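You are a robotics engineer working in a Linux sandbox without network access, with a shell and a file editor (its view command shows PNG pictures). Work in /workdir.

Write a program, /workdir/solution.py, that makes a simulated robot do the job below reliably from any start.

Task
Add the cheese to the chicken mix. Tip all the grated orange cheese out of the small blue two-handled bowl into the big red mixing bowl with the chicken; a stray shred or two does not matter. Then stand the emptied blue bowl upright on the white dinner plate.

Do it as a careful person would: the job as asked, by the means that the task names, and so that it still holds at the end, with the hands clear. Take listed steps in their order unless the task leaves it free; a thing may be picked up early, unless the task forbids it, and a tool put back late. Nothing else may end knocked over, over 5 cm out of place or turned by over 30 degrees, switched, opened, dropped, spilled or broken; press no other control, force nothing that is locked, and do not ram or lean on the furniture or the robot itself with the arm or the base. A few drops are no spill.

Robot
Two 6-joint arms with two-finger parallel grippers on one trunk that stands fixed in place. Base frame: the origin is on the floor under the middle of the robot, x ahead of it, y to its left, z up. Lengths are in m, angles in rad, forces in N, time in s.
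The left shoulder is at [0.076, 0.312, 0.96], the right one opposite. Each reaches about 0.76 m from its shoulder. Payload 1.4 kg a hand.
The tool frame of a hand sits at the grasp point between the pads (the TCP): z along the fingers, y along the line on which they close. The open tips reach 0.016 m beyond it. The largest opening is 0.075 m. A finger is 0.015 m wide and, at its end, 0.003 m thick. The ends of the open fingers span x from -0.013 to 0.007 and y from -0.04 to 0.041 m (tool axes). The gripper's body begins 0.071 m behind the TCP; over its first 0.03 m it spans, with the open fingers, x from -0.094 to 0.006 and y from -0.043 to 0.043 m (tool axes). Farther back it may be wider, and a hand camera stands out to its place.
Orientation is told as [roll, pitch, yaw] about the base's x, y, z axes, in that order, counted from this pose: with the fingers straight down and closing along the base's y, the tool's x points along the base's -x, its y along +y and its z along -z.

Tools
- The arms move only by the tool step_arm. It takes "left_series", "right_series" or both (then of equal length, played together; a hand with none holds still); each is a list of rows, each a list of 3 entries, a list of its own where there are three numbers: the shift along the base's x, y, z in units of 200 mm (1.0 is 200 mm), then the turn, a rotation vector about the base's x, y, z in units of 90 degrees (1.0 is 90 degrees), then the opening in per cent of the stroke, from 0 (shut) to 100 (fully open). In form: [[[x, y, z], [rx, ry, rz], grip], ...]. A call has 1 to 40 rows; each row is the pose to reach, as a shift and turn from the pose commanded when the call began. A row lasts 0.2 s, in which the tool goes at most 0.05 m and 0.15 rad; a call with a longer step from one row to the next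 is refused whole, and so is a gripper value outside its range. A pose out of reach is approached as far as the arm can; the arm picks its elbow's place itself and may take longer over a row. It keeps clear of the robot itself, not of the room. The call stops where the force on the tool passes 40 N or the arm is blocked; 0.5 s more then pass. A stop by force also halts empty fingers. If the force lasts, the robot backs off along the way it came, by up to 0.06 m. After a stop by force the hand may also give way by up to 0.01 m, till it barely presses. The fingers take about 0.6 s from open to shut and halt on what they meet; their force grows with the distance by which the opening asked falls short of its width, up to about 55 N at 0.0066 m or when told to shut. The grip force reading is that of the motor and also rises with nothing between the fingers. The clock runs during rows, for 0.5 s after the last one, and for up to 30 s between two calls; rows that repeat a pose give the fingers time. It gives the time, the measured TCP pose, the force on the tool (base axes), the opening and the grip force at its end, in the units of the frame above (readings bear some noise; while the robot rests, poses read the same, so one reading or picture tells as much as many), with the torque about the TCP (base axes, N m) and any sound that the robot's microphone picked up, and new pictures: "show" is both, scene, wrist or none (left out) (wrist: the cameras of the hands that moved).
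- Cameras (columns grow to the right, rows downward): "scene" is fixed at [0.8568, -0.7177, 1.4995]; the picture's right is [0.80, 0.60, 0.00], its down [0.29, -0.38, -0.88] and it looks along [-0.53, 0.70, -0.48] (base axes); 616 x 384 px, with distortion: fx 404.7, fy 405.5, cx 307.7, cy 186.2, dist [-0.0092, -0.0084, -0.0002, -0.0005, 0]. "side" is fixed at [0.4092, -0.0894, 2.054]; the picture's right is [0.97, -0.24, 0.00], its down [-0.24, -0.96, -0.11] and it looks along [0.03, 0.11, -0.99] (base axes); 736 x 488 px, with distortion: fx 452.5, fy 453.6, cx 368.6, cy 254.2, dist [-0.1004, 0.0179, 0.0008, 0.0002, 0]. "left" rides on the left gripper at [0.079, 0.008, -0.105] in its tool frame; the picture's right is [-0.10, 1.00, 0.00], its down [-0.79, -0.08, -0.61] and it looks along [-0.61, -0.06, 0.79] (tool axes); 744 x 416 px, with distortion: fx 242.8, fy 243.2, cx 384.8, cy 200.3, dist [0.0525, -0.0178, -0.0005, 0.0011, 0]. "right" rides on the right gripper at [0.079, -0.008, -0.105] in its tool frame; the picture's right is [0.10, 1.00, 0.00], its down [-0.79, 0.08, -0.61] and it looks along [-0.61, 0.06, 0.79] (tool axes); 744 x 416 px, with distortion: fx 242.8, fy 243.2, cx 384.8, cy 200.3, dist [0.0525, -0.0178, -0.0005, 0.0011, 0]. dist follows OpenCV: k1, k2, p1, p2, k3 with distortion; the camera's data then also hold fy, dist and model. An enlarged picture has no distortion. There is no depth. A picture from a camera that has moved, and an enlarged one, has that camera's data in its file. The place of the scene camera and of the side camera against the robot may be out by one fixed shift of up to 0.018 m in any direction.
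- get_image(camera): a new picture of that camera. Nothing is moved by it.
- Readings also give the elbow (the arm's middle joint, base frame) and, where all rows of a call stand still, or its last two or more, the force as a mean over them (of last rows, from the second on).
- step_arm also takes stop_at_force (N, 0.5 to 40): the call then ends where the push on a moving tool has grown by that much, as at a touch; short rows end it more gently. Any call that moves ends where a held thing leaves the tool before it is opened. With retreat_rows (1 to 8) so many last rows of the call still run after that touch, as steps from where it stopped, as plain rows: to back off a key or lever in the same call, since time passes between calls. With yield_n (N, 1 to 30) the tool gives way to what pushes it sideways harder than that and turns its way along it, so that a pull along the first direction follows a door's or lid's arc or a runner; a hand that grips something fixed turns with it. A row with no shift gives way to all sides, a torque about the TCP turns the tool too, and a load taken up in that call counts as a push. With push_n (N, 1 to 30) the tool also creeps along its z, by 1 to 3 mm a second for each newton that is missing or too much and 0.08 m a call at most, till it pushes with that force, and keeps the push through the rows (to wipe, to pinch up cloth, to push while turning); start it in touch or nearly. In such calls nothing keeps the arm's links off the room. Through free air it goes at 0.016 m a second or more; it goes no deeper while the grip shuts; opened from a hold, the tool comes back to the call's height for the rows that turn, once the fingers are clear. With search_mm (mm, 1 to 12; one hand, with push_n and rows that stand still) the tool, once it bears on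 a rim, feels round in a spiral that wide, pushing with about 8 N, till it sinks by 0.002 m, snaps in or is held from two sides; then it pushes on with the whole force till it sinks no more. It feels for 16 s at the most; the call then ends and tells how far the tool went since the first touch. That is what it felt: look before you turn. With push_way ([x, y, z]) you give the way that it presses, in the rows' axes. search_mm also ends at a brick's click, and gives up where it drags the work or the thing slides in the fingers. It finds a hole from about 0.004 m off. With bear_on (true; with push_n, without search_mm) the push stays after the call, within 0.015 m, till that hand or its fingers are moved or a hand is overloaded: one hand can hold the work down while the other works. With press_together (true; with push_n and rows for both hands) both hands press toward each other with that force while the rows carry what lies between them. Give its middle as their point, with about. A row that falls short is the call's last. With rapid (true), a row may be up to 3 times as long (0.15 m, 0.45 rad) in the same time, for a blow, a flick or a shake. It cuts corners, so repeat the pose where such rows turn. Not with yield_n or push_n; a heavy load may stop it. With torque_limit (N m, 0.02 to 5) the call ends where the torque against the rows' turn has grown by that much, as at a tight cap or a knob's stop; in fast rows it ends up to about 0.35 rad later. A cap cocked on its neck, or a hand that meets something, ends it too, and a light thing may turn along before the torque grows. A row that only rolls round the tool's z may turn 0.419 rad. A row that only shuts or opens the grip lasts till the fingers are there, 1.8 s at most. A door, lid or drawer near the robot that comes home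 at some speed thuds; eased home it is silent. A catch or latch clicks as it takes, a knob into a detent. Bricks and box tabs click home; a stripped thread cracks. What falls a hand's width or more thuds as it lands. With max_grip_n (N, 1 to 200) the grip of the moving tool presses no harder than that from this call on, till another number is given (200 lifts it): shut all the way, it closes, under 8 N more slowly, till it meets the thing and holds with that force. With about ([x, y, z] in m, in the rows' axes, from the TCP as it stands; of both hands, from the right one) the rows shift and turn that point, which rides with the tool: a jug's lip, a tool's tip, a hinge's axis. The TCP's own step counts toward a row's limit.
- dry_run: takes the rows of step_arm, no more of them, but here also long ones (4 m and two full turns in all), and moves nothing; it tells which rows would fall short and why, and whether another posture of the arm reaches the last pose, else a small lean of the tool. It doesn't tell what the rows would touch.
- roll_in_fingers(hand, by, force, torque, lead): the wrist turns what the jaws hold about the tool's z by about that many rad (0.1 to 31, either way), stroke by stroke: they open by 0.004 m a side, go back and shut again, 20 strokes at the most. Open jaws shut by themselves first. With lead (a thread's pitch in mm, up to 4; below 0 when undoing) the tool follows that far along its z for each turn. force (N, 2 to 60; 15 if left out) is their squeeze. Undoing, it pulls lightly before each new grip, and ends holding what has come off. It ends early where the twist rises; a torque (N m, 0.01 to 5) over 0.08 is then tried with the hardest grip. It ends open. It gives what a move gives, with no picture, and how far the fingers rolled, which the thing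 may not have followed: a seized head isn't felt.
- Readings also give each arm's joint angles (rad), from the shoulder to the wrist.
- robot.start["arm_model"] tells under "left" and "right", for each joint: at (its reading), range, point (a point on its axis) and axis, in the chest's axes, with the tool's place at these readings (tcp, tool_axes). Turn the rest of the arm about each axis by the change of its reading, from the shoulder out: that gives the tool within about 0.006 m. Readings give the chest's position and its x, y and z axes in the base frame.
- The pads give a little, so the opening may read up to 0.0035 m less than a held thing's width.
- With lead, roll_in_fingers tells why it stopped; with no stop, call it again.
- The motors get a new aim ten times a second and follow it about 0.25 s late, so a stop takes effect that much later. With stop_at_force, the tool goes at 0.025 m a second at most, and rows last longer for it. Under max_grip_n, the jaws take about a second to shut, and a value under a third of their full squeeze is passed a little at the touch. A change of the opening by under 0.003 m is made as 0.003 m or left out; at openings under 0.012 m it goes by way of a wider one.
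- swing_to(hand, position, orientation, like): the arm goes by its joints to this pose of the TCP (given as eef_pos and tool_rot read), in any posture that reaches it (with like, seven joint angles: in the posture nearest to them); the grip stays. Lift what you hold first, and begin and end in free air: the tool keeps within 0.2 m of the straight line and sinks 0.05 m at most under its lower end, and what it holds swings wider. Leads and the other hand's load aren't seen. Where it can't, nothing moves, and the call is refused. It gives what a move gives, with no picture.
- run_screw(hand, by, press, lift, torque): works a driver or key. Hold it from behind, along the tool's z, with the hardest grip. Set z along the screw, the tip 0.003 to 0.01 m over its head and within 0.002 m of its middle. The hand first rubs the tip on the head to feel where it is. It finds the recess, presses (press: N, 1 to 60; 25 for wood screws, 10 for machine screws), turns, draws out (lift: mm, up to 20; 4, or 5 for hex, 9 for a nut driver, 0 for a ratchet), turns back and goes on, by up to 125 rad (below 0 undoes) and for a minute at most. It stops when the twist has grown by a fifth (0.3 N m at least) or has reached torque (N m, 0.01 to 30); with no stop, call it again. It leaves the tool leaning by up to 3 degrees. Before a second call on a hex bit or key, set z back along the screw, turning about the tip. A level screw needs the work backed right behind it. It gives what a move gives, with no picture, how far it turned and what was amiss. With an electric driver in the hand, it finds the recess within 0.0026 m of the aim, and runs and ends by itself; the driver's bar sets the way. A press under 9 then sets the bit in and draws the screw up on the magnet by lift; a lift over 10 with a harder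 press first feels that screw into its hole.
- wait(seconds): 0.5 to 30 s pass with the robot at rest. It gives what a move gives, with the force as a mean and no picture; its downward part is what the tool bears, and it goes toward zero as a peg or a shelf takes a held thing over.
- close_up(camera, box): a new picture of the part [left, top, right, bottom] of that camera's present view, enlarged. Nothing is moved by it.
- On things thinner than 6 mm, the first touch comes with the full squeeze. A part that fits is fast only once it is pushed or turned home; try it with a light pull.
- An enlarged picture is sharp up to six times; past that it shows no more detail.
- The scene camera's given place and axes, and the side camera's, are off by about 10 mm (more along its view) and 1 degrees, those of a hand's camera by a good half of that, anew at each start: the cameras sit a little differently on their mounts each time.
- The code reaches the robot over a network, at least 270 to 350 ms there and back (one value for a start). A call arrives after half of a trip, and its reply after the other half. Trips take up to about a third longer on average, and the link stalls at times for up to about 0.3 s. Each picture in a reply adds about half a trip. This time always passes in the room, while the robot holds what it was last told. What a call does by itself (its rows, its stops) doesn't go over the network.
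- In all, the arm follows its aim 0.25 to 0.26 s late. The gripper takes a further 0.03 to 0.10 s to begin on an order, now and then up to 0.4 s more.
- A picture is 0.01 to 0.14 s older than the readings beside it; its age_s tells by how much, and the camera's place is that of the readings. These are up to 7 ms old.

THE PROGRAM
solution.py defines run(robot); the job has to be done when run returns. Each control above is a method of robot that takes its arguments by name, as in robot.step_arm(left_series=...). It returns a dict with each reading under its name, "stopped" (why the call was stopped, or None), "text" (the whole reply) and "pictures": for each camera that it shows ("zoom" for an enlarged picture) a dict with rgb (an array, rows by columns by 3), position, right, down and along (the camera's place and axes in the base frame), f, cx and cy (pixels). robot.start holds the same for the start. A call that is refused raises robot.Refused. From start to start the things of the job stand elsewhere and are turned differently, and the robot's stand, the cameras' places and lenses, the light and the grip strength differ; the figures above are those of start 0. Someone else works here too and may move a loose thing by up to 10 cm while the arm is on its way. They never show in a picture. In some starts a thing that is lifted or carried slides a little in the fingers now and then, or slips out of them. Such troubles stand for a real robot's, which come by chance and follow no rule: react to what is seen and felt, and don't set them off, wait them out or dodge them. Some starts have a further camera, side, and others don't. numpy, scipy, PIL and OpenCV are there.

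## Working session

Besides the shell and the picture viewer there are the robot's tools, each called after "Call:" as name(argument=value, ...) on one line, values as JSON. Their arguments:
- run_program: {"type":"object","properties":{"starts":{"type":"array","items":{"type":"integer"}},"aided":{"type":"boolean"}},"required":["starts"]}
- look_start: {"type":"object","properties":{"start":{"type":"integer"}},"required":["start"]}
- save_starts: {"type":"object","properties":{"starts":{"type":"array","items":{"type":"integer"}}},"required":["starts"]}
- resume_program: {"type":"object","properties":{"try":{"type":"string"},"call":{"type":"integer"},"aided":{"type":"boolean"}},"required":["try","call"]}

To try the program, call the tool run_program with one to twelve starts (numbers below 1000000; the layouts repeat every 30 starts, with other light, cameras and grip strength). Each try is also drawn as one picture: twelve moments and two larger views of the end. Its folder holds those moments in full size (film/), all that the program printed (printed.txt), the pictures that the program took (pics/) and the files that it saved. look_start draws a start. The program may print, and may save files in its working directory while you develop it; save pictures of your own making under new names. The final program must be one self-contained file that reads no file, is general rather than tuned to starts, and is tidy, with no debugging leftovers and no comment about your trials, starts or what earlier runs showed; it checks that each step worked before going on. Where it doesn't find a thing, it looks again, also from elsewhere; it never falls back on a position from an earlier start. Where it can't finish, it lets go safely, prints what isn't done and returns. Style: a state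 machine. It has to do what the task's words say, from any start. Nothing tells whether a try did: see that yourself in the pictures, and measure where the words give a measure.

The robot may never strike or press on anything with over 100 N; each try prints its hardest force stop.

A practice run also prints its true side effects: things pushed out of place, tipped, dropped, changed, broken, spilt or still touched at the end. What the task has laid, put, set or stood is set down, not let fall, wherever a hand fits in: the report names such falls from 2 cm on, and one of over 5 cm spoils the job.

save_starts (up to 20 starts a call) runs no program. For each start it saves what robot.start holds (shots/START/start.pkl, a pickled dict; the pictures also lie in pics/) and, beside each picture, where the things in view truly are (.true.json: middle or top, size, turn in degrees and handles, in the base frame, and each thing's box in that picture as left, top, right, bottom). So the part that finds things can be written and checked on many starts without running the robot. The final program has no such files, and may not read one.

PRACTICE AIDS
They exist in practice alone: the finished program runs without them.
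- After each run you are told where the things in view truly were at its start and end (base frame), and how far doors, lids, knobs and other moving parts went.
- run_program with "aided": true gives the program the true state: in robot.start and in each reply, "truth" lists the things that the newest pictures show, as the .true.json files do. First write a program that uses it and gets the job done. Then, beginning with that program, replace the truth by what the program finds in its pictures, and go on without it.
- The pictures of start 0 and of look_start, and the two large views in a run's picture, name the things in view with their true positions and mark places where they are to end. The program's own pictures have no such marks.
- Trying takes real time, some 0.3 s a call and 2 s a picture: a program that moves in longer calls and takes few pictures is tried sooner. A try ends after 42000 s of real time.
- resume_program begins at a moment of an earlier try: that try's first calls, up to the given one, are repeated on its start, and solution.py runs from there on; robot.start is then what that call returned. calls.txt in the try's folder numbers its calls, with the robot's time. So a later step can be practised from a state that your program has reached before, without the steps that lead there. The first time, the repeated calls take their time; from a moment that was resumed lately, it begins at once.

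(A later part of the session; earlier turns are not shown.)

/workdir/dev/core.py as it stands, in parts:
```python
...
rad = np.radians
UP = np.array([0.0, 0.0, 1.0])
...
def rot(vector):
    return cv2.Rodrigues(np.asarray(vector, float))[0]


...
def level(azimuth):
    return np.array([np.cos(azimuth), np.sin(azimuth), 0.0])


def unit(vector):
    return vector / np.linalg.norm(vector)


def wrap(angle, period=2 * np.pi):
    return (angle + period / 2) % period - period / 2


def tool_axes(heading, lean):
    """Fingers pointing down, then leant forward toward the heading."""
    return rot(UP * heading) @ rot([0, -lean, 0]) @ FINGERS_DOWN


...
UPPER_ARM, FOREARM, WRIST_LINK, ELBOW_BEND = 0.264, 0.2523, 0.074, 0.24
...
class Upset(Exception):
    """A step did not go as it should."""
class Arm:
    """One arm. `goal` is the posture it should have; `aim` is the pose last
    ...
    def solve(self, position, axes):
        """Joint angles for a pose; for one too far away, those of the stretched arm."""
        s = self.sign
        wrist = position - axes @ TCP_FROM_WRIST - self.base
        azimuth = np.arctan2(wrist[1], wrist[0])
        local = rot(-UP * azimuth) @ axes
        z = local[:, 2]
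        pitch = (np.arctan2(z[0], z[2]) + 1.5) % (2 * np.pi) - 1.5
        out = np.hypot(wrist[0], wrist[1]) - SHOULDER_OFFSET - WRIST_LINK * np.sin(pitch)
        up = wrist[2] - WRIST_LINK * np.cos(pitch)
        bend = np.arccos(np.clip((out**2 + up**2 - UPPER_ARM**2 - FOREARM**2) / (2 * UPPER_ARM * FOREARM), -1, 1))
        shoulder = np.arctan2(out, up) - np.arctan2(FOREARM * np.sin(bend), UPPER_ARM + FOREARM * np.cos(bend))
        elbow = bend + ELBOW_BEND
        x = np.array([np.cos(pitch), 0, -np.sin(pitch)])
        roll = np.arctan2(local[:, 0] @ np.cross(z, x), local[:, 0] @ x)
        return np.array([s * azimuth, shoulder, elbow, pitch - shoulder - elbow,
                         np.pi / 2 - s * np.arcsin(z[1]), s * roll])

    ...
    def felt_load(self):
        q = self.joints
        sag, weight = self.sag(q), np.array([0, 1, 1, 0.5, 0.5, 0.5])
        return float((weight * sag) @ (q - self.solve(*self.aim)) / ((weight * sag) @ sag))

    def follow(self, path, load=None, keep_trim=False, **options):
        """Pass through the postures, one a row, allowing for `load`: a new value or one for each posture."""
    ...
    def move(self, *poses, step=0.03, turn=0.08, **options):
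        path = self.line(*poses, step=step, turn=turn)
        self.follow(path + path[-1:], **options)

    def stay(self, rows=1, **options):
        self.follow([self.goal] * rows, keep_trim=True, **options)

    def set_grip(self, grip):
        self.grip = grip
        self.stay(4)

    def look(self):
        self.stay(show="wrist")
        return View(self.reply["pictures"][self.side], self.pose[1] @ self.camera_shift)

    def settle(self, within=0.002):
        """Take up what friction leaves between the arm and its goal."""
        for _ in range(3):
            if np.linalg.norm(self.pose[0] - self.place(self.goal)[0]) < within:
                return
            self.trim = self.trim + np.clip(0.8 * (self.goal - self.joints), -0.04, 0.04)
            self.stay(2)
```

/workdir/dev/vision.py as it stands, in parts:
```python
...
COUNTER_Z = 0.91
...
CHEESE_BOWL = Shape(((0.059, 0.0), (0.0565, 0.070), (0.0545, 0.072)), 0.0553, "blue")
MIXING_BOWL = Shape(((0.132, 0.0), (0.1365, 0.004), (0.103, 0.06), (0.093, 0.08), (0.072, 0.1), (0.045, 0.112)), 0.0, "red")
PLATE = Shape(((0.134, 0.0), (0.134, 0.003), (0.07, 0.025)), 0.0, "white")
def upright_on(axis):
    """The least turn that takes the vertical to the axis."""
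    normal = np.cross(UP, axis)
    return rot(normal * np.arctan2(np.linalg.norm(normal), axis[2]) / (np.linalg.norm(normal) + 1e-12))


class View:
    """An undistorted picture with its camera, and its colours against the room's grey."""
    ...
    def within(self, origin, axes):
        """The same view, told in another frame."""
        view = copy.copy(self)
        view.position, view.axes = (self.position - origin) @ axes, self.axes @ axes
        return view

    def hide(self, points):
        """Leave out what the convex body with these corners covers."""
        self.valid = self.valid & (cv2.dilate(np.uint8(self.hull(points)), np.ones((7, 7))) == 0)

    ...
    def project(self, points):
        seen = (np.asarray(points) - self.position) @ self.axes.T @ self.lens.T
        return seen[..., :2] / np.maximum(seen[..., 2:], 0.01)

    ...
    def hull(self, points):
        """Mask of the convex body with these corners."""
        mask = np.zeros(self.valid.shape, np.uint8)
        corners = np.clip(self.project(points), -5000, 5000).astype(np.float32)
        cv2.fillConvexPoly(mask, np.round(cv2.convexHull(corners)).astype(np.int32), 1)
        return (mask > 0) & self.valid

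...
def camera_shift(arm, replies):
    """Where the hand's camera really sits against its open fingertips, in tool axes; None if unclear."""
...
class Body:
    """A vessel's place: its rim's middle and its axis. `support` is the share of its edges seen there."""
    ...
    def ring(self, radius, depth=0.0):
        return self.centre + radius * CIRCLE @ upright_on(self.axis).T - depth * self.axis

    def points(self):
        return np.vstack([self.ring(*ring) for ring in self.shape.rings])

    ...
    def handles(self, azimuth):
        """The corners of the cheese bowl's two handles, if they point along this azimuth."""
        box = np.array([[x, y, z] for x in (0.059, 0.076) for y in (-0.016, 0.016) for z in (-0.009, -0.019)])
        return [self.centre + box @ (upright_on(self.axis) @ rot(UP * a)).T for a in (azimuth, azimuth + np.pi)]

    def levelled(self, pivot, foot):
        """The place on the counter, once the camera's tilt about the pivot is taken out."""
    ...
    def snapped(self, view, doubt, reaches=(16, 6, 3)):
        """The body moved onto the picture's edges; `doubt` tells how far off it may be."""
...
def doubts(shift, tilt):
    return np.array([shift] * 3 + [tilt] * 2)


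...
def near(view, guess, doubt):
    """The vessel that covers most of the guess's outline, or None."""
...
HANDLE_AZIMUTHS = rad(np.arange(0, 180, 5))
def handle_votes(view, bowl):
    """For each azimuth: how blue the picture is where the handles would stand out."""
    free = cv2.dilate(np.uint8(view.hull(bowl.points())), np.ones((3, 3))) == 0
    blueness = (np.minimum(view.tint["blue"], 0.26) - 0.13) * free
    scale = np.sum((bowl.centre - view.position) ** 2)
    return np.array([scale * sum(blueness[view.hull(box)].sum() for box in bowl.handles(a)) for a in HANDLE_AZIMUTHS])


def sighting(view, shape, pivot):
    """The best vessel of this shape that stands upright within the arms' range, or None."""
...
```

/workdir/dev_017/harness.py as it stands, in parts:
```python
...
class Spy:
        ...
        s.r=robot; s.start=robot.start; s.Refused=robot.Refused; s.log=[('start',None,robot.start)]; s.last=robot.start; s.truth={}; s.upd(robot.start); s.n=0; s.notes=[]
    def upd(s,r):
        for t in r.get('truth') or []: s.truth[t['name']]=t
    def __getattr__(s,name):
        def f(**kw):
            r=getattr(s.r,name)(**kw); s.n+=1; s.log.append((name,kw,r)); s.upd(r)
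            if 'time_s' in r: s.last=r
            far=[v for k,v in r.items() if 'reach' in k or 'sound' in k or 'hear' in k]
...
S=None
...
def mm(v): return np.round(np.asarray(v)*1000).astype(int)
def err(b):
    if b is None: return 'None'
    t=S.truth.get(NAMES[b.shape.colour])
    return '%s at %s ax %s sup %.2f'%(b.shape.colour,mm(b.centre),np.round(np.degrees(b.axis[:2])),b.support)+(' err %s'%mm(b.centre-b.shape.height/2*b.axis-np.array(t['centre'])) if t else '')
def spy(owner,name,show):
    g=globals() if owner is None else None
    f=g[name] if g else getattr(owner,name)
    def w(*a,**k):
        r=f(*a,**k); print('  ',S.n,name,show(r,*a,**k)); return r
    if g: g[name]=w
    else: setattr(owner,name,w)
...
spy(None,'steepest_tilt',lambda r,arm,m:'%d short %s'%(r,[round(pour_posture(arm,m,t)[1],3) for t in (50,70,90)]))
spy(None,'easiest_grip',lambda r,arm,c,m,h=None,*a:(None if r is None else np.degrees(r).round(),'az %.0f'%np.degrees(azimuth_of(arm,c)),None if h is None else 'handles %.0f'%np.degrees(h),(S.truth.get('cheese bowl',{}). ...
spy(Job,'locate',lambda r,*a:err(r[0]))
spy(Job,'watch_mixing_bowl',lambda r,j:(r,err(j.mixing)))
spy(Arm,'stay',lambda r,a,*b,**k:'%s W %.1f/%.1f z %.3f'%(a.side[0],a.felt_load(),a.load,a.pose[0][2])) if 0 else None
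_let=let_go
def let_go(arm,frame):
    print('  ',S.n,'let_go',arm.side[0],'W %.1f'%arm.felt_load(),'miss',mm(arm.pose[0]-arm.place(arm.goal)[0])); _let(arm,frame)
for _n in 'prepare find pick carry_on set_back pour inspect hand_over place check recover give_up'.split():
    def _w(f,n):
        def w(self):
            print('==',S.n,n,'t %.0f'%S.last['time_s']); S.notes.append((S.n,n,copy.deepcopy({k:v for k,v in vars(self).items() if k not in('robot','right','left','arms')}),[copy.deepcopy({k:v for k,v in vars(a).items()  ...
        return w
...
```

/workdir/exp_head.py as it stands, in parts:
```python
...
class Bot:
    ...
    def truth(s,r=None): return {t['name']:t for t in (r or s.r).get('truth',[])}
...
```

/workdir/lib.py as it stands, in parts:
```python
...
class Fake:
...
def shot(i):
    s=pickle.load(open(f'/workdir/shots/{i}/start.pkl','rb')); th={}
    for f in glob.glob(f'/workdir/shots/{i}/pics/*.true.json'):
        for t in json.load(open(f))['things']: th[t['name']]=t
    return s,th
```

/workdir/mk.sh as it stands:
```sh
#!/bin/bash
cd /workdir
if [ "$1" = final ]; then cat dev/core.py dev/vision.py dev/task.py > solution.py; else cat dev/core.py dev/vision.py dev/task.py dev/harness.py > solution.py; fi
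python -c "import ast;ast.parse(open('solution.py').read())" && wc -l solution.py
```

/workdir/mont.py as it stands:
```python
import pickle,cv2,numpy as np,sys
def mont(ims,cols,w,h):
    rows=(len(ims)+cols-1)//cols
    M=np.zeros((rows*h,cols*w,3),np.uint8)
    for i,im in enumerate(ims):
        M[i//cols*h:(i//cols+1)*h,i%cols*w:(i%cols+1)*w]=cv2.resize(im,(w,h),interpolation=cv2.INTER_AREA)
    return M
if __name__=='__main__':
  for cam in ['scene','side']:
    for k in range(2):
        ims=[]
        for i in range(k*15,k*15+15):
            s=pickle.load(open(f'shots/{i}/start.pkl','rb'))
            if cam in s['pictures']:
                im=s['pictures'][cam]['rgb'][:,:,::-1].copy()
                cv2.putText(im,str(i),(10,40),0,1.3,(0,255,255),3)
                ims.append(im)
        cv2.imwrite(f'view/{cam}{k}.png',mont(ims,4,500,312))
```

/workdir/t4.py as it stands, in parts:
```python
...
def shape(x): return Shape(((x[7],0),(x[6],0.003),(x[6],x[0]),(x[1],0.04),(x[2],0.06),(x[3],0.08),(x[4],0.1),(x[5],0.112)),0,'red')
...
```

```bash
cd /workdir; cat > dev/task.py <<'E'


# ---------------------------------------------------------------- the bowl in a hand

WALL_RADIUS = 0.0565
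PINCH_DEPTH, LEAST_DEPTH = 0.03, 0.01
LEAN, LEAST_LEAN = rad(45), rad(22)
FULL_WEIGHT, EMPTY_WEIGHT = 6.3, 4.2
PLATE_FLOOR = 0.009
CARRY_Z = 1.15
HAND_CORNERS = np.array([[x, y, z] for x in (-0.094, 0.1) for y in (-0.05, 0.05) for z in (-0.071, -0.14)]
                        + [[-0.044, y, z] for y in (-0.05, 0.05) for z in (-0.18, -0.25)])
FINGER_CORNERS = np.array([[0, 0, 0.02]] + [[-0.047, y, z] for y in (-0.05, 0.05) for z in (-0.071, -0.14)])


@dataclass
class Hold:
    """The bowl against a hand that has its right wall: the rim's middle and the
    bowl's frame (ahead, left, axis), both in tool axes."""
    centre: np.ndarray
    frame: np.ndarray

    @property
    def depth(self):
        return self.centre @ self.frame[:, 2]

    @property
    def lean(self):
        return np.arctan2(-self.frame[0, 2], -self.frame[2, 2])

    @property
    def firm(self):
        return self.depth > LEAST_DEPTH and self.lean > LEAST_LEAN

    def pose(self, centre, frame):
        """The tool pose that gives the bowl this place."""
        axes = frame @ self.frame.T
        return centre - axes @ self.centre, axes

    def bowl(self, position, axes):
        return Body(CHEESE_BOWL, position + axes @ self.centre, axes @ self.frame[:, 2])


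def pinch(lean, depth, back=0.0):
    """The hold with the TCP this far under the rim and this far behind its place on the wall."""
    frame = tool_axes(0, lean).T
    return Hold(frame @ [back - 0.008, WALL_RADIUS, depth], frame)


def frame_of(axis, heading):
    return upright_on(axis) @ rot(UP * heading)


def apart(a, b):
    return np.linalg.norm((a.centre - b.centre)[:2])


def azimuth_of(arm, point):
    return np.arctan2(*(point - arm.base)[1::-1])


def take_hold(arm, hold):
    arm.held, arm.load_at = hold, hold.centre - 0.04 * hold.frame[:, 2]


def carry(arm, *places, **options):
    """Move the held bowl through these places, each a rim's middle and a frame."""
    arm.move(*(arm.held.pose(*place) for place in places), **{"step": 0.02, "turn": 0.06, **options})


def inspect_hold(arm):
    """See that the bowl is still in the fingers, and where it sits now. Gives the view past it."""
    view = arm.look()
    if not arm.holding:
        raise Upset("the bowl is no longer in the fingers")
    (position, axes), hold = arm.pose, arm.held
    guess = Body(CHEESE_BOWL, hold.centre @ hold.frame, UP)
    seen = near(view.within(position, axes @ hold.frame), guess, np.array([0.01, 0.002, 0.01, 0.12, 0.025]))
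    if seen is not None and seen.support > 0.4:
        take_hold(arm, Hold(hold.frame @ seen.centre, hold.frame @ upright_on(seen.axis)))
    view.hide(arm.held.bowl(position, axes).points())
    view.hide(position + FINGER_CORNERS @ axes.T)
    return view


def easiest_grip(arm, centre, mixing, leans, handles=None):
    """The heading and lean for a bowl that stands here: easy for the joints, clear of
    the mixing bowl and, if their azimuth is given, of the handles."""
    choices = []
    for turn in rad(np.arange(-55, 56, 5)):
        heading = azimuth_of(arm, centre) + turn
        gap = np.pi / 2 if handles is None else abs(wrap(heading - np.pi / 2 - handles, np.pi))
        for lean in leans:
            poses = [pinch(lean, *stage).pose(centre, frame_of(UP, heading))
                     for stage in ((PINCH_DEPTH, 0), (-0.05, 0), (-0.1, 0.05))]
            slack = min(arm.slack(arm.solve(*pose)) for pose in poses)
            corners = poses[0][0] + HAND_CORNERS @ poses[0][1].T - mixing.centre
            room = np.maximum(np.hypot(*corners[:, :2].T) - MIXING_BOWL.rings[1][0], corners[:, 2]).min()
            if slack > 0 and room > 0.01 and gap > rad(40):
                merit = (3 * min(slack, 0.3) + 15 * min(room, 0.06) + 2 * min(gap, rad(65))
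                         - 0.3 * abs(turn) - abs(lean - LEAN))
                choices.append((merit, heading, lean))
    if not choices:
        raise Upset("the hand cannot reach there")
    return max(choices)[1:]


def sight_bowl(arm, guess, shift, tilt):
    """The bowl as this hand's camera sees it now, which must be about where it was."""
    view = arm.look()
    seen = near(view, guess, doubts(shift, tilt))
    if seen is None or seen.support < 0.35 or np.linalg.norm(seen.centre - guess.centre) > 3 * shift:
        raise Upset("the bowl is not where it was")
    return seen, view


def grasp(arm, bowl, heading, lean):
    """Close in on the bowl's wall from above, looking at each stage, and pinch it."""
    def go(depth, **options):
        arm.move(pinch(lean, depth).pose(bowl.centre, frame), **options)

    frame = frame_of(bowl.axis, heading)
    arm.grip = 50
    go(-0.045, step=0.02)
    for stage in (-0.04, -0.003):
        for _ in range(3):
            go(stage, step=0.008, keep_trim=True)
            arm.settle()
            before, (bowl, _) = bowl, sight_bowl(arm, bowl, 0.012, 0.04)
            if abs((bowl.centre - before.centre) @ frame[:, 1]) < 0.005:
                break
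            if stage > -0.02:
                go(-0.03, step=0.008, keep_trim=True)
        else:
            raise Upset("the fingers do not come to lie about the wall")
    arm.set_grip(20)
    go(PINCH_DEPTH, step=0.005, keep_trim=True)
    arm.set_grip(0)
    take_hold(arm, pinch(lean, PINCH_DEPTH))
    inspect_hold(arm)
    if arm.opening > 0.016 or arm.held.depth < PINCH_DEPTH / 2:
        arm.held = None
        raise Upset("the fingers have not got the wall well")


def let_go(arm):
    """Open the fingers part way and draw them back along their length."""
    arm.held = None
    arm.set_grip(45)
    position, axes = arm.pose
    arm.move((position - 0.075 * axes[:, 2], axes), step=0.008, load=0.0)


def set_down(arm, centre, frame):
    """Lower the held bowl to this place till the support bears it, and let go."""
    carry(arm, (centre + 0.03 * UP, frame), step=0.012)
    arm.settle(0.003)
    for under in (0.004, 0.014, 0.024, 0.034):
        carry(arm, (centre - under * UP, frame), step=0.004, keep_trim=True)
        arm.stay(5, load=0.0)
        if arm.felt_load() < 1.5:
            return let_go(arm)
    raise Upset("nothing bears the bowl")


# ---------------------------------------------------------------- pouring

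# Tilt; how far the lip lies behind the bowl's left side; the hand's heading against
# the arm's azimuth (all in degrees); the lip's height.
POUR = np.array([[0, 55, -25, CARRY_Z], [35, 55, -20, 1.135], [50, 55, -12, 1.12], [65, 50, 0, 1.1],
                 [80, 35, 15, 1.085], [95, 15, 45, 1.08], [110, 0, 72, 1.08], [120, -5, 85, 1.085],
                 [130, -10, 92, 1.09], [140, -15, 100, 1.095]])
THROW = 0.02
MOST_SHORTFALL = 0.1


def tilted(heading, behind, tilt):
    """The frame of a bowl tilted toward its left side or so much behind it, and the way to its lip."""
    lip = level(rad(90 + behind))
    frame = rot(UP * heading) @ rot(np.cross(UP, lip) * rad(tilt))
    return frame, frame @ lip


def tilt_of(arm):
    return np.degrees(np.arccos(arm.held.bowl(*arm.pose).axis[2]))


def pour_posture(arm, mixing, tilt):
    """The posture that pours at this tilt as near the mixing bowl's middle as the arm
    reaches, and by how much it falls short."""
    behind, heading, height = (np.interp(tilt, POUR[:, 0], column) for column in POUR.T[1:])
    azimuth = azimuth_of(arm, mixing.centre)
    frame, lip = tilted(azimuth + rad(heading), behind, tilt)
    centre = np.append((mixing.centre - THROW * frame[:, 2])[:2], height) - WALL_RADIUS * lip
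    for short in np.arange(0, 0.4, 0.005):
        posture = arm.solve(*arm.held.pose(centre - short * level(azimuth), frame))
        if posture[2] > 0.6:
            break
    return posture, short


def steepest_tilt(arm, mixing):
    return max((tilt for tilt in range(110, 139, 2) if arm.slack(pour_posture(arm, mixing, tilt)[0]) > 0), default=110)


def tip_over(arm, mixing):
    """Tilt the bowl about its lip as far as the wrist goes. It is one call, because
    the arm sags too far on the way to be let rest there."""
    tilts = np.interp(np.arange(1, 37), (0, 11, 36), (0, 55, steepest_tilt(arm, mixing)))
    arm.follow([pour_posture(arm, mixing, tilt)[0] for tilt in tilts],
               load=np.interp(tilts, (90, 120), (arm.load, EMPTY_WEIGHT)))


def shake_and_right(arm, mixing, shakes):
    """Shake the tilted bowl so many times along its axis, and turn it upright again."""
    tilt = min(tilt_of(arm), steepest_tilt(arm, mixing))
    position, axes = arm.place(pour_posture(arm, mixing, tilt)[0])
    way = 0.02 * unit(axes @ arm.held.frame[:, 2] * [1, 1, 0])
    arm.follow([arm.solve(position + sign * way, axes) for sign in (1, -1) * shakes]
               + [pour_posture(arm, mixing, each)[0] for each in np.linspace(tilt, 10, 2 + int(tilt / 5))])


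def cheese_in(watcher, bowl):
    """How much cheese the watcher's camera sees in the bowl's mouth, in square metres; None if unclear."""
    view = watcher.look()
    seen = near(view, bowl, doubts(0.025, 0.08))
    if seen is None:
        return None
    pixels = view.project(seen.points())
    box = np.clip(np.concatenate([pixels.min(axis=0) - 30, pixels.max(axis=0) + 30]), 0, view.valid.shape[::-1] * 2)
    view = View(watcher.robot.close_up(camera=watcher.side, box=[int(edge) for edge in box])["pictures"]["zoom"],
                watcher.pose[1] @ watcher.camera_shift)
    seen = near(view, seen, doubts(0.01, 0.08))
    if seen is None or seen.support < 0.3:
        return None
    pixel = np.linalg.norm(seen.centre - view.position) / view.lens[0, 0]
    return ((view.warmth > 0.3) & view.hull(seen.ring(0.053))).sum() * pixel**2


# ---------------------------------------------------------------- the job

# The right hand's TCP, heading and lean; the left hand's are their mirror images.
LOOKOUTS = (((0.30, -0.33, 1.17), 0, 38), ((0.28, -0.42, 1.2), 25, 35), ((0.30, -0.24, 1.2), -15, 35))
SHOWING = np.array([0.47, -0.06, 1.15]), tilted(rad(30), 20, 76)[0]
WATCHING = [(np.array([0.29, y, 1.235]), tool_axes(rad(heading), rad(53))) for y, heading in ((0.086, -40), (0.14, -48))]
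MEETING = np.array([0.27, 0.0, 1.12])
MEETING_AXIS = rot([0, rad(-25), 0]) @ UP
STRAY_CHEESE = 1e-4
MOST_TIPS = 3
OFF_PLATE, OFF_UPRIGHT = 0.035, rad(8)
MOST_VISITS = 6


class Job:
    """The state machine. Each state is a method that returns the next state's name."""

    def __init__(self, robot):
        self.robot = robot
        self.right, self.left = self.arms = Arm(robot, "right"), Arm(robot, "left")
        self.bowl = self.mixing = self.plate = self.handles = None
        self.stand = None  # where the hand that has the bowl can put it down
        self.tips = self.plate_looks = 0
        self.emptied = self.placed = False

    def run(self):
        state, visits = "prepare", Counter()
        while state != "end":
            visits[state] += 1
            if state != "carry_on" and visits[state] > MOST_VISITS:
                state = "give_up"
            try:
                state = getattr(self, state)()
            except (Upset, self.robot.Refused) as trouble:
                print(f"{state}: {trouble}")
                state = "end" if state == "give_up" else "recover"
        if not self.emptied:
            print("Not done: the blue bowl was not seen empty.")
        if not self.placed:
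            print("Not done: the blue bowl was not seen standing on the plate.")

    # -- helpers

    @property
    def poured(self):
        return self.emptied or self.tips >= MOST_TIPS

    def holder(self):
        return next((arm for arm in self.arms if arm.holding), None)

    def to_lookout(self, arm, number=0):
        (x, y, z), heading, lean = LOOKOUTS[number]
        pose = np.array([x, y * arm.sign, z]), tool_axes(rad(heading) * arm.sign, rad(lean))
        if np.linalg.norm(arm.place(arm.goal)[0] - pose[0]) > 0.001:
            arm.move(pose)

    def locate(self, shape, *arms):
        """Find a thing on the counter with these hands' cameras, from one lookout after
        another, and else with the fixed ones. Gives the thing and its view."""
        for number in range(len(LOOKOUTS)):
            for arm in arms:
                self.to_lookout(arm, number)
                view = arm.look()
                body = sighting(view, shape, arm.pose[0])
                if body is not None:
                    return body.levelled(arm.pose[0], COUNTER_Z), view
        for camera in sorted({"scene", "side"} & set(self.robot.start["pictures"])):
            view = View(self.robot.get_image(camera=camera)["pictures"][camera])
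            body = sighting(view, shape, view.position)
            if body is not None:
                return Body(shape, np.append(body.centre[:2], COUNTER_Z + shape.height), UP), view
        raise Upset(f"no {shape.colour} dish is to be seen")

    def mixing_bowl_moved(self):
        """Look at the mixing bowl again with the left hand, and tell whether it has moved."""
        seen = sighting(self.left.look(), MIXING_BOWL, self.left.pose[0])
        if seen is None:
            return False
        seen = seen.levelled(self.left.pose[0], COUNTER_Z)
        moved = apart(seen, self.mixing) > 0.03
        self.mixing = seen if moved else Body(MIXING_BOWL, (seen.centre + self.mixing.centre) / 2, UP)
        return moved

    def aim_at(self, plate):
        """Make this plate's middle the place for the bowl in the left hand."""
        self.plate = plate
        centre = np.append(plate.centre[:2], COUNTER_Z + PLATE_FLOOR + CHEESE_BOWL.height)
        self.stand = centre, frame_of(UP, easiest_grip(self.left, centre, self.mixing, [self.left.held.lean])[0])

    def hover(self, arm):
        """Bring the bowl over its stand from above, and give the view from there."""
        centre, frame = self.stand
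        carry(arm, (centre + 0.13 * UP - 0.05 * frame[:, 0], frame), (centre + 0.06 * UP, frame))
        return inspect_hold(arm)

    # -- states

    def prepare(self):
        """Raise both hands over the counter's edge and find how their cameras sit."""
        for arm in self.arms:
            _, y, z = arm.pose[0]
            arm.move(([0.24, y, max(z, 1.0) - 0.01], tool_axes(0, rad(10))),
                     ([0.26, -0.33 * arm.sign, 1.06], tool_axes(0, rad(38))))
            self.to_lookout(arm)
            arm.look()
            shift = camera_shift(arm, [self.robot.start, arm.reply])
            arm.camera_shift = np.zeros(3) if shift is None else shift
        return "find"

    def find(self):
        """Find the plate, both bowls, and how the blue one's handles lie."""
        self.plate = self.plate or self.locate(PLATE, self.left, self.right)[0]
        self.mixing = self.locate(MIXING_BOWL, *self.arms)[0]
        self.bowl, view = self.locate(CHEESE_BOWL, *self.arms)
        self.handles = handle_votes(view, near(view, self.bowl, doubts(0.02, 0.05)) or self.bowl)
        return "pick"

    def pick(self):
        """Take the blue bowl by its wall and lift it."""
        arm = self.left if self.poured and self.bowl.centre[1] > 0 else self.right
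        bowl, looked_along = self.bowl, None
        for _ in range(3):
            heading, lean = easiest_grip(arm, bowl.centre, self.mixing, rad([45, 52, 38]),
                                         HANDLE_AZIMUTHS[self.handles.argmax()])
            if looked_along is not None and abs(heading - looked_along) < rad(20):
                break
            arm.move(pinch(lean, -0.1, 0.08).pose(bowl.centre, frame_of(UP, heading)))
            (bowl, view), looked_along = sight_bowl(arm, bowl, 0.02, 0.05), heading
            self.handles = self.handles + handle_votes(view, bowl)
        grasp(arm, bowl, heading, lean)
        position, axes = arm.place(arm.goal)
        self.stand = position + axes @ arm.held.centre, frame_of(UP, heading)
        arm.move((position + 0.03 * UP, axes), step=0.004, load=EMPTY_WEIGHT if self.tips else FULL_WEIGHT)
        arm.move((position + 0.12 * UP - 0.03 * level(heading), axes), step=0.012)
        arm.load = (arm.load + arm.felt_load()) / 2
        return "carry_on"

    def carry_on(self):
        """Check the hold and choose what is next for the bowl."""
        if self.right.holding and self.left.holding:
            return "withdraw"
        arm = self.holder()
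        if arm is None:
            raise Upset("no hand has the bowl")
        inspect_hold(arm)
        if arm is self.left:
            return "seek_plate"
        if not arm.held.firm:
            return "set_back"
        return "hand_over" if self.poured else "pour"

    def set_back(self):
        """Stand the bowl down, to grip it anew."""
        arm = self.holder()
        self.hover(arm)
        set_down(arm, *self.stand)
        self.to_lookout(arm)
        return "find"

    def pour(self):
        """Bring the bowl up to the mixing bowl, tip it out there and shake it."""
        arm = self.right
        self.to_lookout(self.left)
        self.mixing_bowl_moved()
        position, axes = arm.place(arm.goal)
        over = arm.place(pour_posture(arm, self.mixing, 0)[0])
        arm.move((np.append(position[:2], over[0][2]) - 0.02 * level(azimuth_of(arm, position)), axes), over,
                 step=0.02, turn=0.06)
        inspect_hold(arm)
        if not arm.held.firm or self.mixing_bowl_moved():
            return "carry_on"
        if pour_posture(arm, self.mixing, 70)[1] > MOST_SHORTFALL:
            raise Upset("the mixing bowl is out of reach")
        try:
            tip_over(arm, self.mixing)
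        except Upset as trouble:
            if not arm.holding:
                raise
            print(f"pour: {trouble}")
        tipped = tilt_of(arm) > 100
        self.tips += tipped
        shake_and_right(arm, self.mixing, 10 if tipped else 0)
        return "inspect" if tipped else "carry_on"

    def inspect(self):
        """Show the bowl's inside to the left hand's camera."""
        inspect_hold(self.right)
        carry(self.right, SHOWING, turn=0.08)
        for pose in WATCHING:
            self.left.move(pose)
            left_over = cheese_in(self.left, self.right.held.bowl(*self.right.pose))
            if left_over is not None:
                self.emptied = left_over < STRAY_CHEESE
                break
        self.to_lookout(self.left)
        return "carry_on"

    def hand_over(self):
        """Hold the emptied bowl out, and take its opposite wall with the left hand."""
        giver, taker, heading = self.right, self.left, np.pi / 2
        self.to_lookout(taker)
        frame = frame_of(MEETING_AXIS, heading)
        carry(giver, (np.append(MEETING[:2] + [0.06, 0], CARRY_Z), frame_of(MEETING_AXIS, rad(60))), (MEETING, frame))
        inspect_hold(giver)
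        carry(giver, (MEETING, frame))
        giver.settle(0.004)
        bowl = giver.held.bowl(*giver.pose)
        taker.grip = 50
        taker.move(pinch(LEAN, -0.08, 0.07).pose(bowl.centre, frame_of(bowl.axis, -heading)))
        grasp(taker, sight_bowl(taker, bowl, 0.02, 0.06)[0], -heading, LEAN)
        return "withdraw"

    def withdraw(self):
        """Pass the weight to the left hand and draw the right one away."""
        self.aim_at(self.plate)
        for share in (0.5, 1.0):
            self.left.stay(3, load=share * EMPTY_WEIGHT)
            self.right.stay(3, load=(1 - share) * EMPTY_WEIGHT)
        let_go(self.right)
        self.to_lookout(self.right)
        return "carry_on"

    def seek_plate(self):
        """Carry the bowl to where the left hand sees the whole plate past it."""
        arm = self.left
        self.plate_looks += 1
        for turn in rad([0, 15, -15]):
            azimuth = azimuth_of(arm, self.plate.centre) + turn
            lookout = np.append((arm.base + 0.3 * level(azimuth + rad(22)))[:2], CARRY_Z + 0.02)
            carry(arm, (lookout, frame_of(UP, azimuth + rad(25))))
            seen = sighting(inspect_hold(arm), PLATE, arm.pose[0])
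            if seen is not None:
                self.aim_at(seen.levelled(arm.pose[0], COUNTER_Z))
                return "place"
        self.aim_at(self.locate(PLATE, self.right)[0])
        return "place"

    def place(self):
        """See that the plate is still under the bowl, and stand the bowl in its middle."""
        arm = self.left
        seen = self.plate.snapped(self.hover(arm), doubts(0.012, 0.03), (24, 10, 4, 3))
        if seen.support > 0.7 and apart(seen, self.plate) < 0.04:
            self.aim_at(seen)
        elif self.plate_looks < 3:
            return "seek_plate"
        set_down(arm, *self.stand)
        self.plate_looks = 0
        return "check"

    def check(self):
        """See that the bowl stands upright in the plate's middle."""
        bowl, view = self.locate(CHEESE_BOWL, self.left, self.right)
        bowl = near(view, bowl, doubts(0.02, 0.05)) or bowl
        view.hide(bowl.points())
        plate = self.plate = sighting(view, PLATE, view.position) or self.plate
        half = CHEESE_BOWL.height / 2
        ray = bowl.centre - half * bowl.axis - view.position
        target = plate.centre + (PLATE_FLOOR + half - PLATE.height) * plate.axis - view.position
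        offset = np.linalg.norm(ray * (target @ plate.axis) / (ray @ plate.axis) - target)
        self.placed = offset < OFF_PLATE and bowl.axis @ plate.axis > np.cos(OFF_UPRIGHT)
        return "end" if self.placed else "find"

    def recover(self):
        """After an upset: draw empty hands back to their lookouts and go on from what is left."""
        for arm in reversed(self.arms):
            if arm.holding:
                continue
            arm.held, arm.load = None, 0.0
            if np.linalg.norm(arm.pose[0][:2] - np.array(LOOKOUTS[0][0][:2]) * [1, arm.sign]) > 0.1:
                with suppress(Upset):
                    let_go(arm)
            self.to_lookout(arm)
        return "find" if self.holder() is None else "carry_on"

    def give_up(self):
        """Stand the bowl down if a hand has it, and draw back."""
        if self.right.holding and self.left.holding:
            self.withdraw()
        if self.holder() is not None:
            self.set_back()
        return "end"


def run(robot):
    Job(robot).run()
E
python - <<'E'
p='dev/harness.py'; s=open(p).read()
s=s.replace("'prepare find pick carry_on set_back pour inspect hand_over place check recover give_up'","'prepare find pick carry_on set_back pour inspect hand_over withdraw seek_plate place check recover give_up'")
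s=s.replace("lambda r,arm,c,m,h=None,*a:","lambda r,arm,c,m,l,h=None:")
s=s.replace("'watch_mixing_bowl'","'mixing_bowl_moved'")
s=s.replace("def let_go(arm,frame):","def let_go(arm):").replace("_let(arm,frame)","_let(arm)")
s=s.replace("spy(Arm,'stay'","spy(Job,'aim_at',lambda r,j,p:err(p))\nspy(None,'tilt_of',lambda r,a:'%.0f'%r)\nspy(Arm,'stay'")
s=s.replace("S.notes.append((S.n,n,copy.deepcopy({k:v for k,v in vars(self).items() if k not in('robot','right','left','arms')}),[copy.deepcopy({k:v for k,v in vars(a).items() if k not in('robot','reply')}) for a in self.arms]) and (S.n,n))","S.notes.append((S.n,n))")
s=s.replace("""    def upd(s,r):
        for t in r.get('truth') or []: s.truth[t['name']]=t
""","""    def upd(s,r):
        for t in r.get('truth') or []:
            o=s.truth.get(t['name'])
            if o and t['name']!='cheese bowl' and 'centre' in t and np.linalg.norm(np.array(o['centre'])-t['centre'])>0.008: print('   ** moved',s.n,t['name'],mm(o['centre']),mm(t['centre']))
            s.truth[t['name']]=t
""")
open(p,'w').write(s)
E
./mk.sh; python - <<'E'
import pickle
L=pickle.load(open('/workdir/runs/017_start4/log.pkl','rb'))
print([(t['name'],t.get('centre')) for t in L[0][2]['truth']])
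E
du -sh runs; df -h /workdir | tail -1
```

```text
1120 solution.py
[('cheese bowl', [0.523, -0.341, 0.946]), ('mixing bowl', [0.67, 0.02, 0.966]), ('dinner plate', [0.588, 0.344, 0.922]), ('top worktop unit drawer', [0.708, 0.42, 0.78])]
606M	runs
/dev/vda        252G  2.3G   79G   3% /
```

```bash
cd /workdir; cat > t10.py <<'E'
from lib import *
exec(open('dev/task.py').read())
rng=np.random.default_rng(0); bad=Counter(); n=0
for i in range(30):
    s,th=shot(i); A=Arm(Fake(s),'right'); Lf=Arm(Fake(s),'left')
    g=lambda k:np.array(th[k]['centre'][:2]) if k in th else None
    b,m,p=g('cheese bowl'),g('mixing bowl'),g('dinner plate')
    print(i,b,m,p,'side' in s['pictures'],end=' ')
    if p is None or b is None or m is None: print(); continue
    M=Body(MIXING_BOWL,np.append(m,1.022),UP); o=[]
    for lean in (22,30,38,45):
        try: o.append(round(np.degrees(easiest_grip(Lf,np.append(p,0.991),M,[rad(lean)])[0])))
        except Upset: o.append(None)
    try: o.append(np.degrees(easiest_grip(A,np.append(b,0.982),M,rad([45,52,38]),rad(th['cheese bowl']['yaw']+90))).round())
    except Upset: o.append(None)
    print(o)
E
python t10.py
```

```text
0 [ 0.476 -0.298] [0.57 0.02] [0.52 0.32] True [None, 2, 2, 2, array([-30.,  45.])]
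1 [ 0.502 -0.35 ] [ 0.62 -0.08] [0.552 0.291] True [None, -11, -1, -1, array([-6., 45.])]
2 [ 0.538 -0.37 ] [ 0.67 -0.08] [0.586 0.235] True [None, None, -7, -7, array([-33.,  45.])]
3 [ 0.454 -0.302] [0.57 0.02] [0.501 0.382] True [1, 6, 11, 11, array([45., 52.])]
4 [ 0.523 -0.341] [0.67 0.02] [0.588 0.344] True [None, None, 5, 5, array([-55.,  45.])]
5 [ 0.543 -0.324] [ 0.57 -0.03] [0.491 0.279] True [-8, -8, -3, -3, array([-53.,  45.])]
6 [ 0.544 -0.261] [0.67 0.02] [0.591 0.391] True [None, None, 0, 10, array([ 5., 45.])]
7 [ 0.577 -0.277] [0.67 0.02] [0.62 0.32] True [None, None, -28, 2, array([38., 52.])]
8 [ 0.609 -0.36 ] [ 0.72 -0.03] [0.67 0.27] True [None, None, None, None, array([-6., 45.])]
9 [ 0.519 -0.322] [0.57 0.02] [0.479 0.384] True [1, 6, 11, 11, array([-3., 45.])]
10 [ 0.576 -0.469] [ 0.612 -0.044] [0.578 0.261] True [None, -29, -4, -4, array([-38.,  45.])]
11 [ 0.432 -0.276] [ 0.52 -0.03] [0.448 0.289] True [-7, -2, -2, -2, array([-46.,  45.])]
12 [ 0.534 -0.259] [0.67 0.02] [0.62 0.32] True [None, None, -28, 2, array([40., 45.])]
13 [ 0.464 -0.439] [ 0.57 -0.08] [0.52 0.22] True [None, -20, 5, -10, array([-19.,  45.])]
14 [ 0.456 -0.45 ] [ 0.57 -0.08] [0.52 0.22] True [None, -20, 5, -10, array([-21.,  45.])]
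15 [ 0.605 -0.352] [ 0.62 -0.03] [0.57 0.27] True [None, -18, 2, -3, array([-55.,  52.])]
16 [ 0.574 -0.381] [ 0.67 -0.08] [0.574 0.254] True [None, -25, -5, -5, array([-64.,  52.])]
17 [ 0.563 -0.414] [ 0.62 -0.08] [0.545 0.313] True [None, -8, 2, 2, array([12., 45.])]
18 [ 0.55 -0.26] [0.67 0.02] [0.62 0.32] True [None, None, -28, 2, array([45., 52.])]
19 [ 0.502 -0.387] [ 0.474 -0.023] [0.487 0.336] True [-5, 0, 5, 5, array([19., 45.])]
20 [ 0.583 -0.421] [ 0.64  -0.005] [0.532 0.365] True [None, -2, 8, 8, array([-33.,  45.])]
21 [ 0.555 -0.357] [ 0.67 -0.08] [0.619 0.23 ] True [None, None, None, -7, array([-7., 45.])]
22 [ 0.499 -0.438] [ 0.585 -0.065] [0.505 0.254] True [-16, -11, -6, -6, array([28., 52.])]
23 [ 0.522 -0.22 ] [0.57 0.02] [0.487 0.35 ] True [-3, 2, 7, 7, array([10., 45.])]
24 [ 0.504 -0.326] [ 0.62 -0.03] [0.541 0.333] True [None, -6, 4, 4, array([-38.,  45.])]
25 [ 0.538 -0.252] [0.663 0.046] [0.612 0.355] True [None, None, -19, 6, array([-44.,  45.])]
26 [ 0.473 -0.418] [ 0.62 -0.08] [0.537 0.256] True [None, -15, -5, -5, array([-66.,  45.])]
27 [ 0.562 -0.41 ] [ 0.62 -0.03] [0.532 0.27 ] True [None, -19, -4, -4, array([-2., 45.])]
28 [ 0.484 -0.398] [ 0.611 -0.042] [0.491 0.291] True [-11, -6, -1, -1, array([-13.,  45.])]
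29 [ 0.463 -0.492] [ 0.608 -0.164] [0.507 0.159] True [None, -28, -18, -18, array([-60.,  45.])]
```

```bash
cd /workdir; python - <<'E'
p='dev/core.py'; s=open(p).read()
s=s.replace("/ (2 * UPPER_ARM * FOREARM), -1, 1))","/ (2 * UPPER_ARM * FOREARM), -1, 0.995))")
open(p,'w').write(s)
p='dev/task.py'; s=open(p).read()
a=s.index('def easiest_grip('); b=s.index('def sight_bowl(')
s=s[:a]+'''def ease(arm, poses, mixing):
    """How well these poses suit the joints and how clear of the mixing bowl the first one is; 0 if they won't do."""
    slack = min(arm.slack(arm.solve(*pose)) for pose in poses)
    corners = poses[0][0] + HAND_CORNERS @ poses[0][1].T - mixing.centre
    room = np.maximum(np.hypot(*corners[:, :2].T) - MIXING_BOWL.rings[1][0], corners[:, 2]).min()
    return 3 * min(slack, 0.3) + 15 * min(room, 0.06) if slack > 0 and room > 0.01 else 0


def easiest_grip(arm, centre, mixing, handles):
    """The heading and lean for taking a bowl that stands here with its handles along this azimuth."""
    choices = []
    for turn in rad(np.arange(-55, 56, 5)):
        heading = azimuth_of(arm, centre) + turn
        gap = abs(wrap(heading - np.pi / 2 - handles, np.pi))
        for lean in rad([38, 45, 52, 57]):
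            poses = [pinch(lean, depth).pose(centre, frame_of(UP, heading)) for depth in (PINCH_DEPTH, -0.005, -0.045)]
            merit = ease(arm, poses, mixing)
            if merit and gap > rad(40):
                choices.append((merit + 2 * min(gap, rad(65)) - 0.3 * abs(turn) - 12 * (lean - LEAN) ** 2, heading, lean))
    if not choices:
        raise Upset("the blue bowl is out of reach")
    return max(choices)[1:]


def stand_on(arm, plate, mixing):
    """The held bowl's place on the plate: in the middle or, where the arm does not
    reach that, a little short of it and leaning back."""
    azimuth, turns = azimuth_of(arm, plate.centre), rad(np.arange(-40, 41, 5))
    for strain in np.linspace(0, 1, 6):
        centre = np.append(plate.centre[:2], COUNTER_Z + PLATE_FLOOR + CHEESE_BOWL.height) - 0.035 * strain * level(azimuth)
        frames = [rot(UP * (azimuth + turn)) @ rot([0, -rad(10) * strain, 0]) for turn in turns]
        merits = np.array([ease(arm, [arm.held.pose(centre + 0.015 * UP, frame)], mixing) for frame in frames])
        if merits.any():
            break
    return centre, frames[np.argmax(merits - 0.15 * np.abs(turns))]


def above(arm, centre, height):
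    """The point at this height on a slanted way down, which needs no more reach than its end."""
    return centre + height * UP - SLANT * (height - 0.015) * level(azimuth_of(arm, centre))


'''+s[b:]
s=s.replace('''def pinch(lean, depth, back=0.0):
    """The hold with the TCP this far under the rim and this far behind its place on the wall."""
    frame = tool_axes(0, lean).T
    return Hold(frame @ [back - 0.008, WALL_RADIUS, depth], frame)
''','''def pinch(lean, depth, back=0.0):
    """The hold with the TCP this far under the rim. Over the rim it lies on a slant
    behind its place on the wall, and by `back` farther."""
    frame = tool_axes(0, lean).T
    return Hold(frame @ [back + SLANT * max(-depth, 0) - 0.008, WALL_RADIUS, depth], frame)
''')
s=s.replace("CARRY_Z = 1.15\n","CARRY_Z = 1.15\nSLANT = 0.6\n")
s=s.replace("carry(arm, (centre + 0.03 * UP, frame), step=0.012)","carry(arm, (above(arm, centre, 0.025), frame), step=0.012)")
s=s.replace('''        self.plate = plate
        centre = np.append(plate.centre[:2], COUNTER_Z + PLATE_FLOOR + CHEESE_BOWL.height)
        self.stand = centre, frame_of(UP, easiest_grip(self.left, centre, self.mixing, [self.left.held.lean])[0])
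''','''        self.plate, self.stand = plate, stand_on(self.left, plate, self.mixing)
''')
s=s.replace("carry(arm, (centre + 0.13 * UP - 0.05 * frame[:, 0], frame), (centre + 0.06 * UP, frame))","carry(arm, (above(arm, centre, 0.13), frame), (above(arm, centre, 0.06), frame))")
s=s.replace('''easiest_grip(arm, bowl.centre, self.mixing, rad([45, 52, 38]),
                                         HANDLE_AZIMUTHS[self.handles.argmax()])''','''easiest_grip(arm, bowl.centre, self.mixing, HANDLE_AZIMUTHS[self.handles.argmax()])''')
s=s.replace("pinch(lean, -0.1, 0.08)","pinch(lean, -0.1, 0.02)").replace("pinch(LEAN, -0.08, 0.07)","pinch(TAKING_LEAN, -0.08, 0.025)")
s=s.replace("-heading, LEAN)","-heading, TAKING_LEAN)").replace("LEAN, LEAST_LEAN = rad(45), rad(22)","LEAN, TAKING_LEAN, LEAST_LEAN = rad(45), rad(48), rad(22)")
s=s.replace("arm.move((position + 0.12 * UP - 0.03 * level(heading), axes), step=0.012)","arm.move((above(arm, position, 0.12), axes), step=0.012)")
s=s.replace("OFF_PLATE, OFF_UPRIGHT = 0.035, rad(8)","OFF_PLATE, OFF_UPRIGHT = 0.045, rad(8)")
open(p,'w').write(s)
p='dev/harness.py'; s=open(p).read()
s=s.replace("lambda r,arm,c,m,l,h=None:","lambda r,arm,c,m,h:")
s=s.replace("lambda r,j,p:err(p))","lambda r,j,p:err(p)+' stand %s %s'%(mm(j.stand[0]),np.round(j.stand[1][:,0],2)))")
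open(p,'w').write(s)
E
cat > t10.py <<'E'
from lib import *
exec(open('dev/task.py').read())
rng=np.random.default_rng(0); bad=Counter(); n=0
for i in range(30):
    s,th=shot(i); A=Arm(Fake(s),'right'); Lf=Arm(Fake(s),'left'); Lf.load=4.2
    g=lambda k:np.array(th[k]['centre'][:2]) if k in th else None
    b,m,p=g('cheese bowl'),g('mixing bowl'),g('dinner plate')
    M=Body(MIXING_BOWL,np.append(m,1.022),UP); o=[]
    for dx in (0,0.08):
      for lean in (25,35,48):
        take_hold(Lf,pinch(rad(lean),0.02)); P=Body(PLATE,np.append(p+[dx,0],0.935),UP); c,F=stand_on(Lf,P,M)
        o.append('%2.0f/%3.0f%s'%(1000*np.linalg.norm((c-P.centre)[:2]),np.degrees(np.arctan2(F[1,0],F[0,0])),' ' if ease(Lf,[Lf.held.pose(c,F)],M) else '!'))
    for d in ([0,0],[0.1,0],[-0.07,-0.07]):
        try: o.append(str(np.degrees(easiest_grip(A,np.append(b+d,0.982),M,rad(th['cheese bowl']['yaw']+90))).round()))
        except Upset: o.append('None')
    print(i,p[0],b[0],*o)
E
python t10.py; ./mk.sh
```

```text
0 0.52 0.476  0/  2   0/  2   0/  2   0/-38   0/  2   0/  2  [-30.  45.] [-30.  45.] [-26.  45.]
1 0.552 0.502  0/ -1   0/ -1   0/ -1  21/-36   0/-31   0/ -1  [-6. 45.] [-5. 45.] [-18.  45.]
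2 0.586 0.538  0/-42   0/ -7   0/ -7  35/-36  14/-36   0/ -6  [-33.  45.] [-32.  45.] [-34.  45.]
3 0.501 0.454  0/ 11   0/ 11   0/ 11   0/-21   0/  9   0/  9  [55. 45.] [50. 52.] [-68.  45.]
4 0.588 0.523  0/-30   0/  5   0/  5  35/-26  14/-26   0/  4  [-55.  45.] [-54.  45.] [-56.  45.]
5 0.491 0.543  0/ -3   0/ -3   0/ -3   0/-17   0/ -2   0/ -2  [-58.  45.] [-42.  45.] [-58.  45.]
6 0.591 0.544  0/-30   0/ 10   0/ 10  35/  8! 21/-17   0/ -2  [ 5. 45.] [ 4. 45.] [-4. 45.]
7 0.62 0.577 14/-38   0/-13   0/  2  35/  2! 28/-23   7/-18  [38. 45.] [22. 57.] [44. 45.]
8 0.67 0.609 35/-33  14/-33   0/ -3  35/ -2! 35/ -2! 28/-22  [-6. 45.] [-5. 57.] [-5. 45.]
9 0.479 0.519  0/ 11   0/ 11   0/ 11   0/  5   0/ 10   0/ 10  [-3. 45.] [-2. 45.] [ 2. 45.]
10 0.578 0.576  0/-29   0/ -4   0/ -4  35/-34  14/-34   0/ -4  [-38.  45.] [-35.  52.] [-38.  45.]
11 0.448 0.432  0/ -2   0/ -2   0/ -2   0/ -1   0/ -1   0/ -1  [-51.  45.] [-37.  45.] [-49.  45.]
12 0.62 0.534 14/-38   0/-13   0/  2  35/  2! 28/-23   7/-18  [45. 45.] [29. 52.] [46. 45.]
13 0.52 0.464  0/-10   0/-10   0/-10   7/-43   0/ -8   0/ -8  [-19.  45.] [-15.  45.] [-17.  45.]
14 0.52 0.456  0/-10   0/-10   0/-10   7/-43   0/ -8   0/ -8  [-21.  45.] [-22.  45.] [-34.  45.]
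15 0.57 0.605  0/-13   0/ -3   0/ -3  28/-38   7/-33   0/ -3  [-60.  45.] [-45.  57.] [-59.  45.]
16 0.574 0.574  0/-25   0/ -5   0/ -5  28/-39   7/-34   0/ -4  [-64.  45.] [-53.  52.] [-69.  45.]
17 0.545 0.563  0/  2   0/  2   0/  2  14/-39   0/-19   0/  1  [12. 45.] [-1. 52.] [12. 45.]
18 0.62 0.55 14/-38   0/-13   0/  2  35/  2! 28/-23   7/-18  [50. 45.] [-51.  52.] [-59.  45.]
19 0.487 0.502  0/  5   0/  5   0/  5   0/ -6   0/  4   0/  4  [19. 45.] [16. 45.] [17. 45.]
20 0.532 0.583  0/  8   0/  8   0/  8  14/-28   0/ -3   0/  7  [-33.  45.] [-36.  52.] [-33.  45.]
21 0.619 0.555 14/-47   0/-27   0/ -7  35/ -6! 35/-26   7/-31  [-7. 45.] [-5. 45.] [-17.  45.]
22 0.505 0.499  0/ -6   0/ -6   0/ -6   0/-35   0/ -5   0/ -5  [38. 52.] [-69.  45.] [-84.  45.]
23 0.487 0.522  0/  7   0/  7   0/  7   0/ -4   0/  6   0/  6  [10. 45.] [ 8. 45.] [ 1. 45.]
24 0.541 0.504  0/  4   0/  4   0/  4  14/-37   0/-12   0/  3  [-38.  45.] [-38.  45.] [-39.  45.]
25 0.612 0.538 14/-29   0/ -4   0/  6  35/  5! 28/-20   0/-20  [-44.  45.] [-40.  45.] [-43.  45.]
26 0.537 0.473  0/ -5   0/ -5   0/ -5  14/-45   0/-15   0/ -5  [-66.  45.] [-63.  45.] [-64.  45.]
27 0.532 0.562  0/ -4   0/ -4   0/ -4   7/-43   0/ -8   0/ -3  [-2. 45.] [-5. 52.] [-3. 45.]
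28 0.491 0.484  0/ -1   0/ -1   0/ -1   0/-16   0/ -1   0/ -1  [-13.  45.] [-11.  45.] [-25.  45.]
29 0.507 0.463  0/-18   0/-18   0/-18   7/-50   0/-15   0/-15  [-60.  45.] [-61.  45.] [-58.  45.]
1139 solution.py
```

```bash
cd /workdir; python - <<'E'
p='dev/task.py'; s=open(p).read()
s=s.replace('''    """The point at this height on a slanted way down, which needs no more reach than its end."""
    return centre + height * UP - SLANT * (height - 0.015) * level(azimuth_of(arm, centre))
''','''    """The point at this height on the way down. Far out the way slants, so as to need no more reach than its end."""
    slant = np.interp(np.linalg.norm(centre - arm.base), (0.4, 0.52), (0, SLANT))
    return centre + height * UP - slant * (height - 0.015) * level(azimuth_of(arm, centre))
''')
open(p,'w').write(s)
E
./mk.sh
```

```text
1140 solution.py
```

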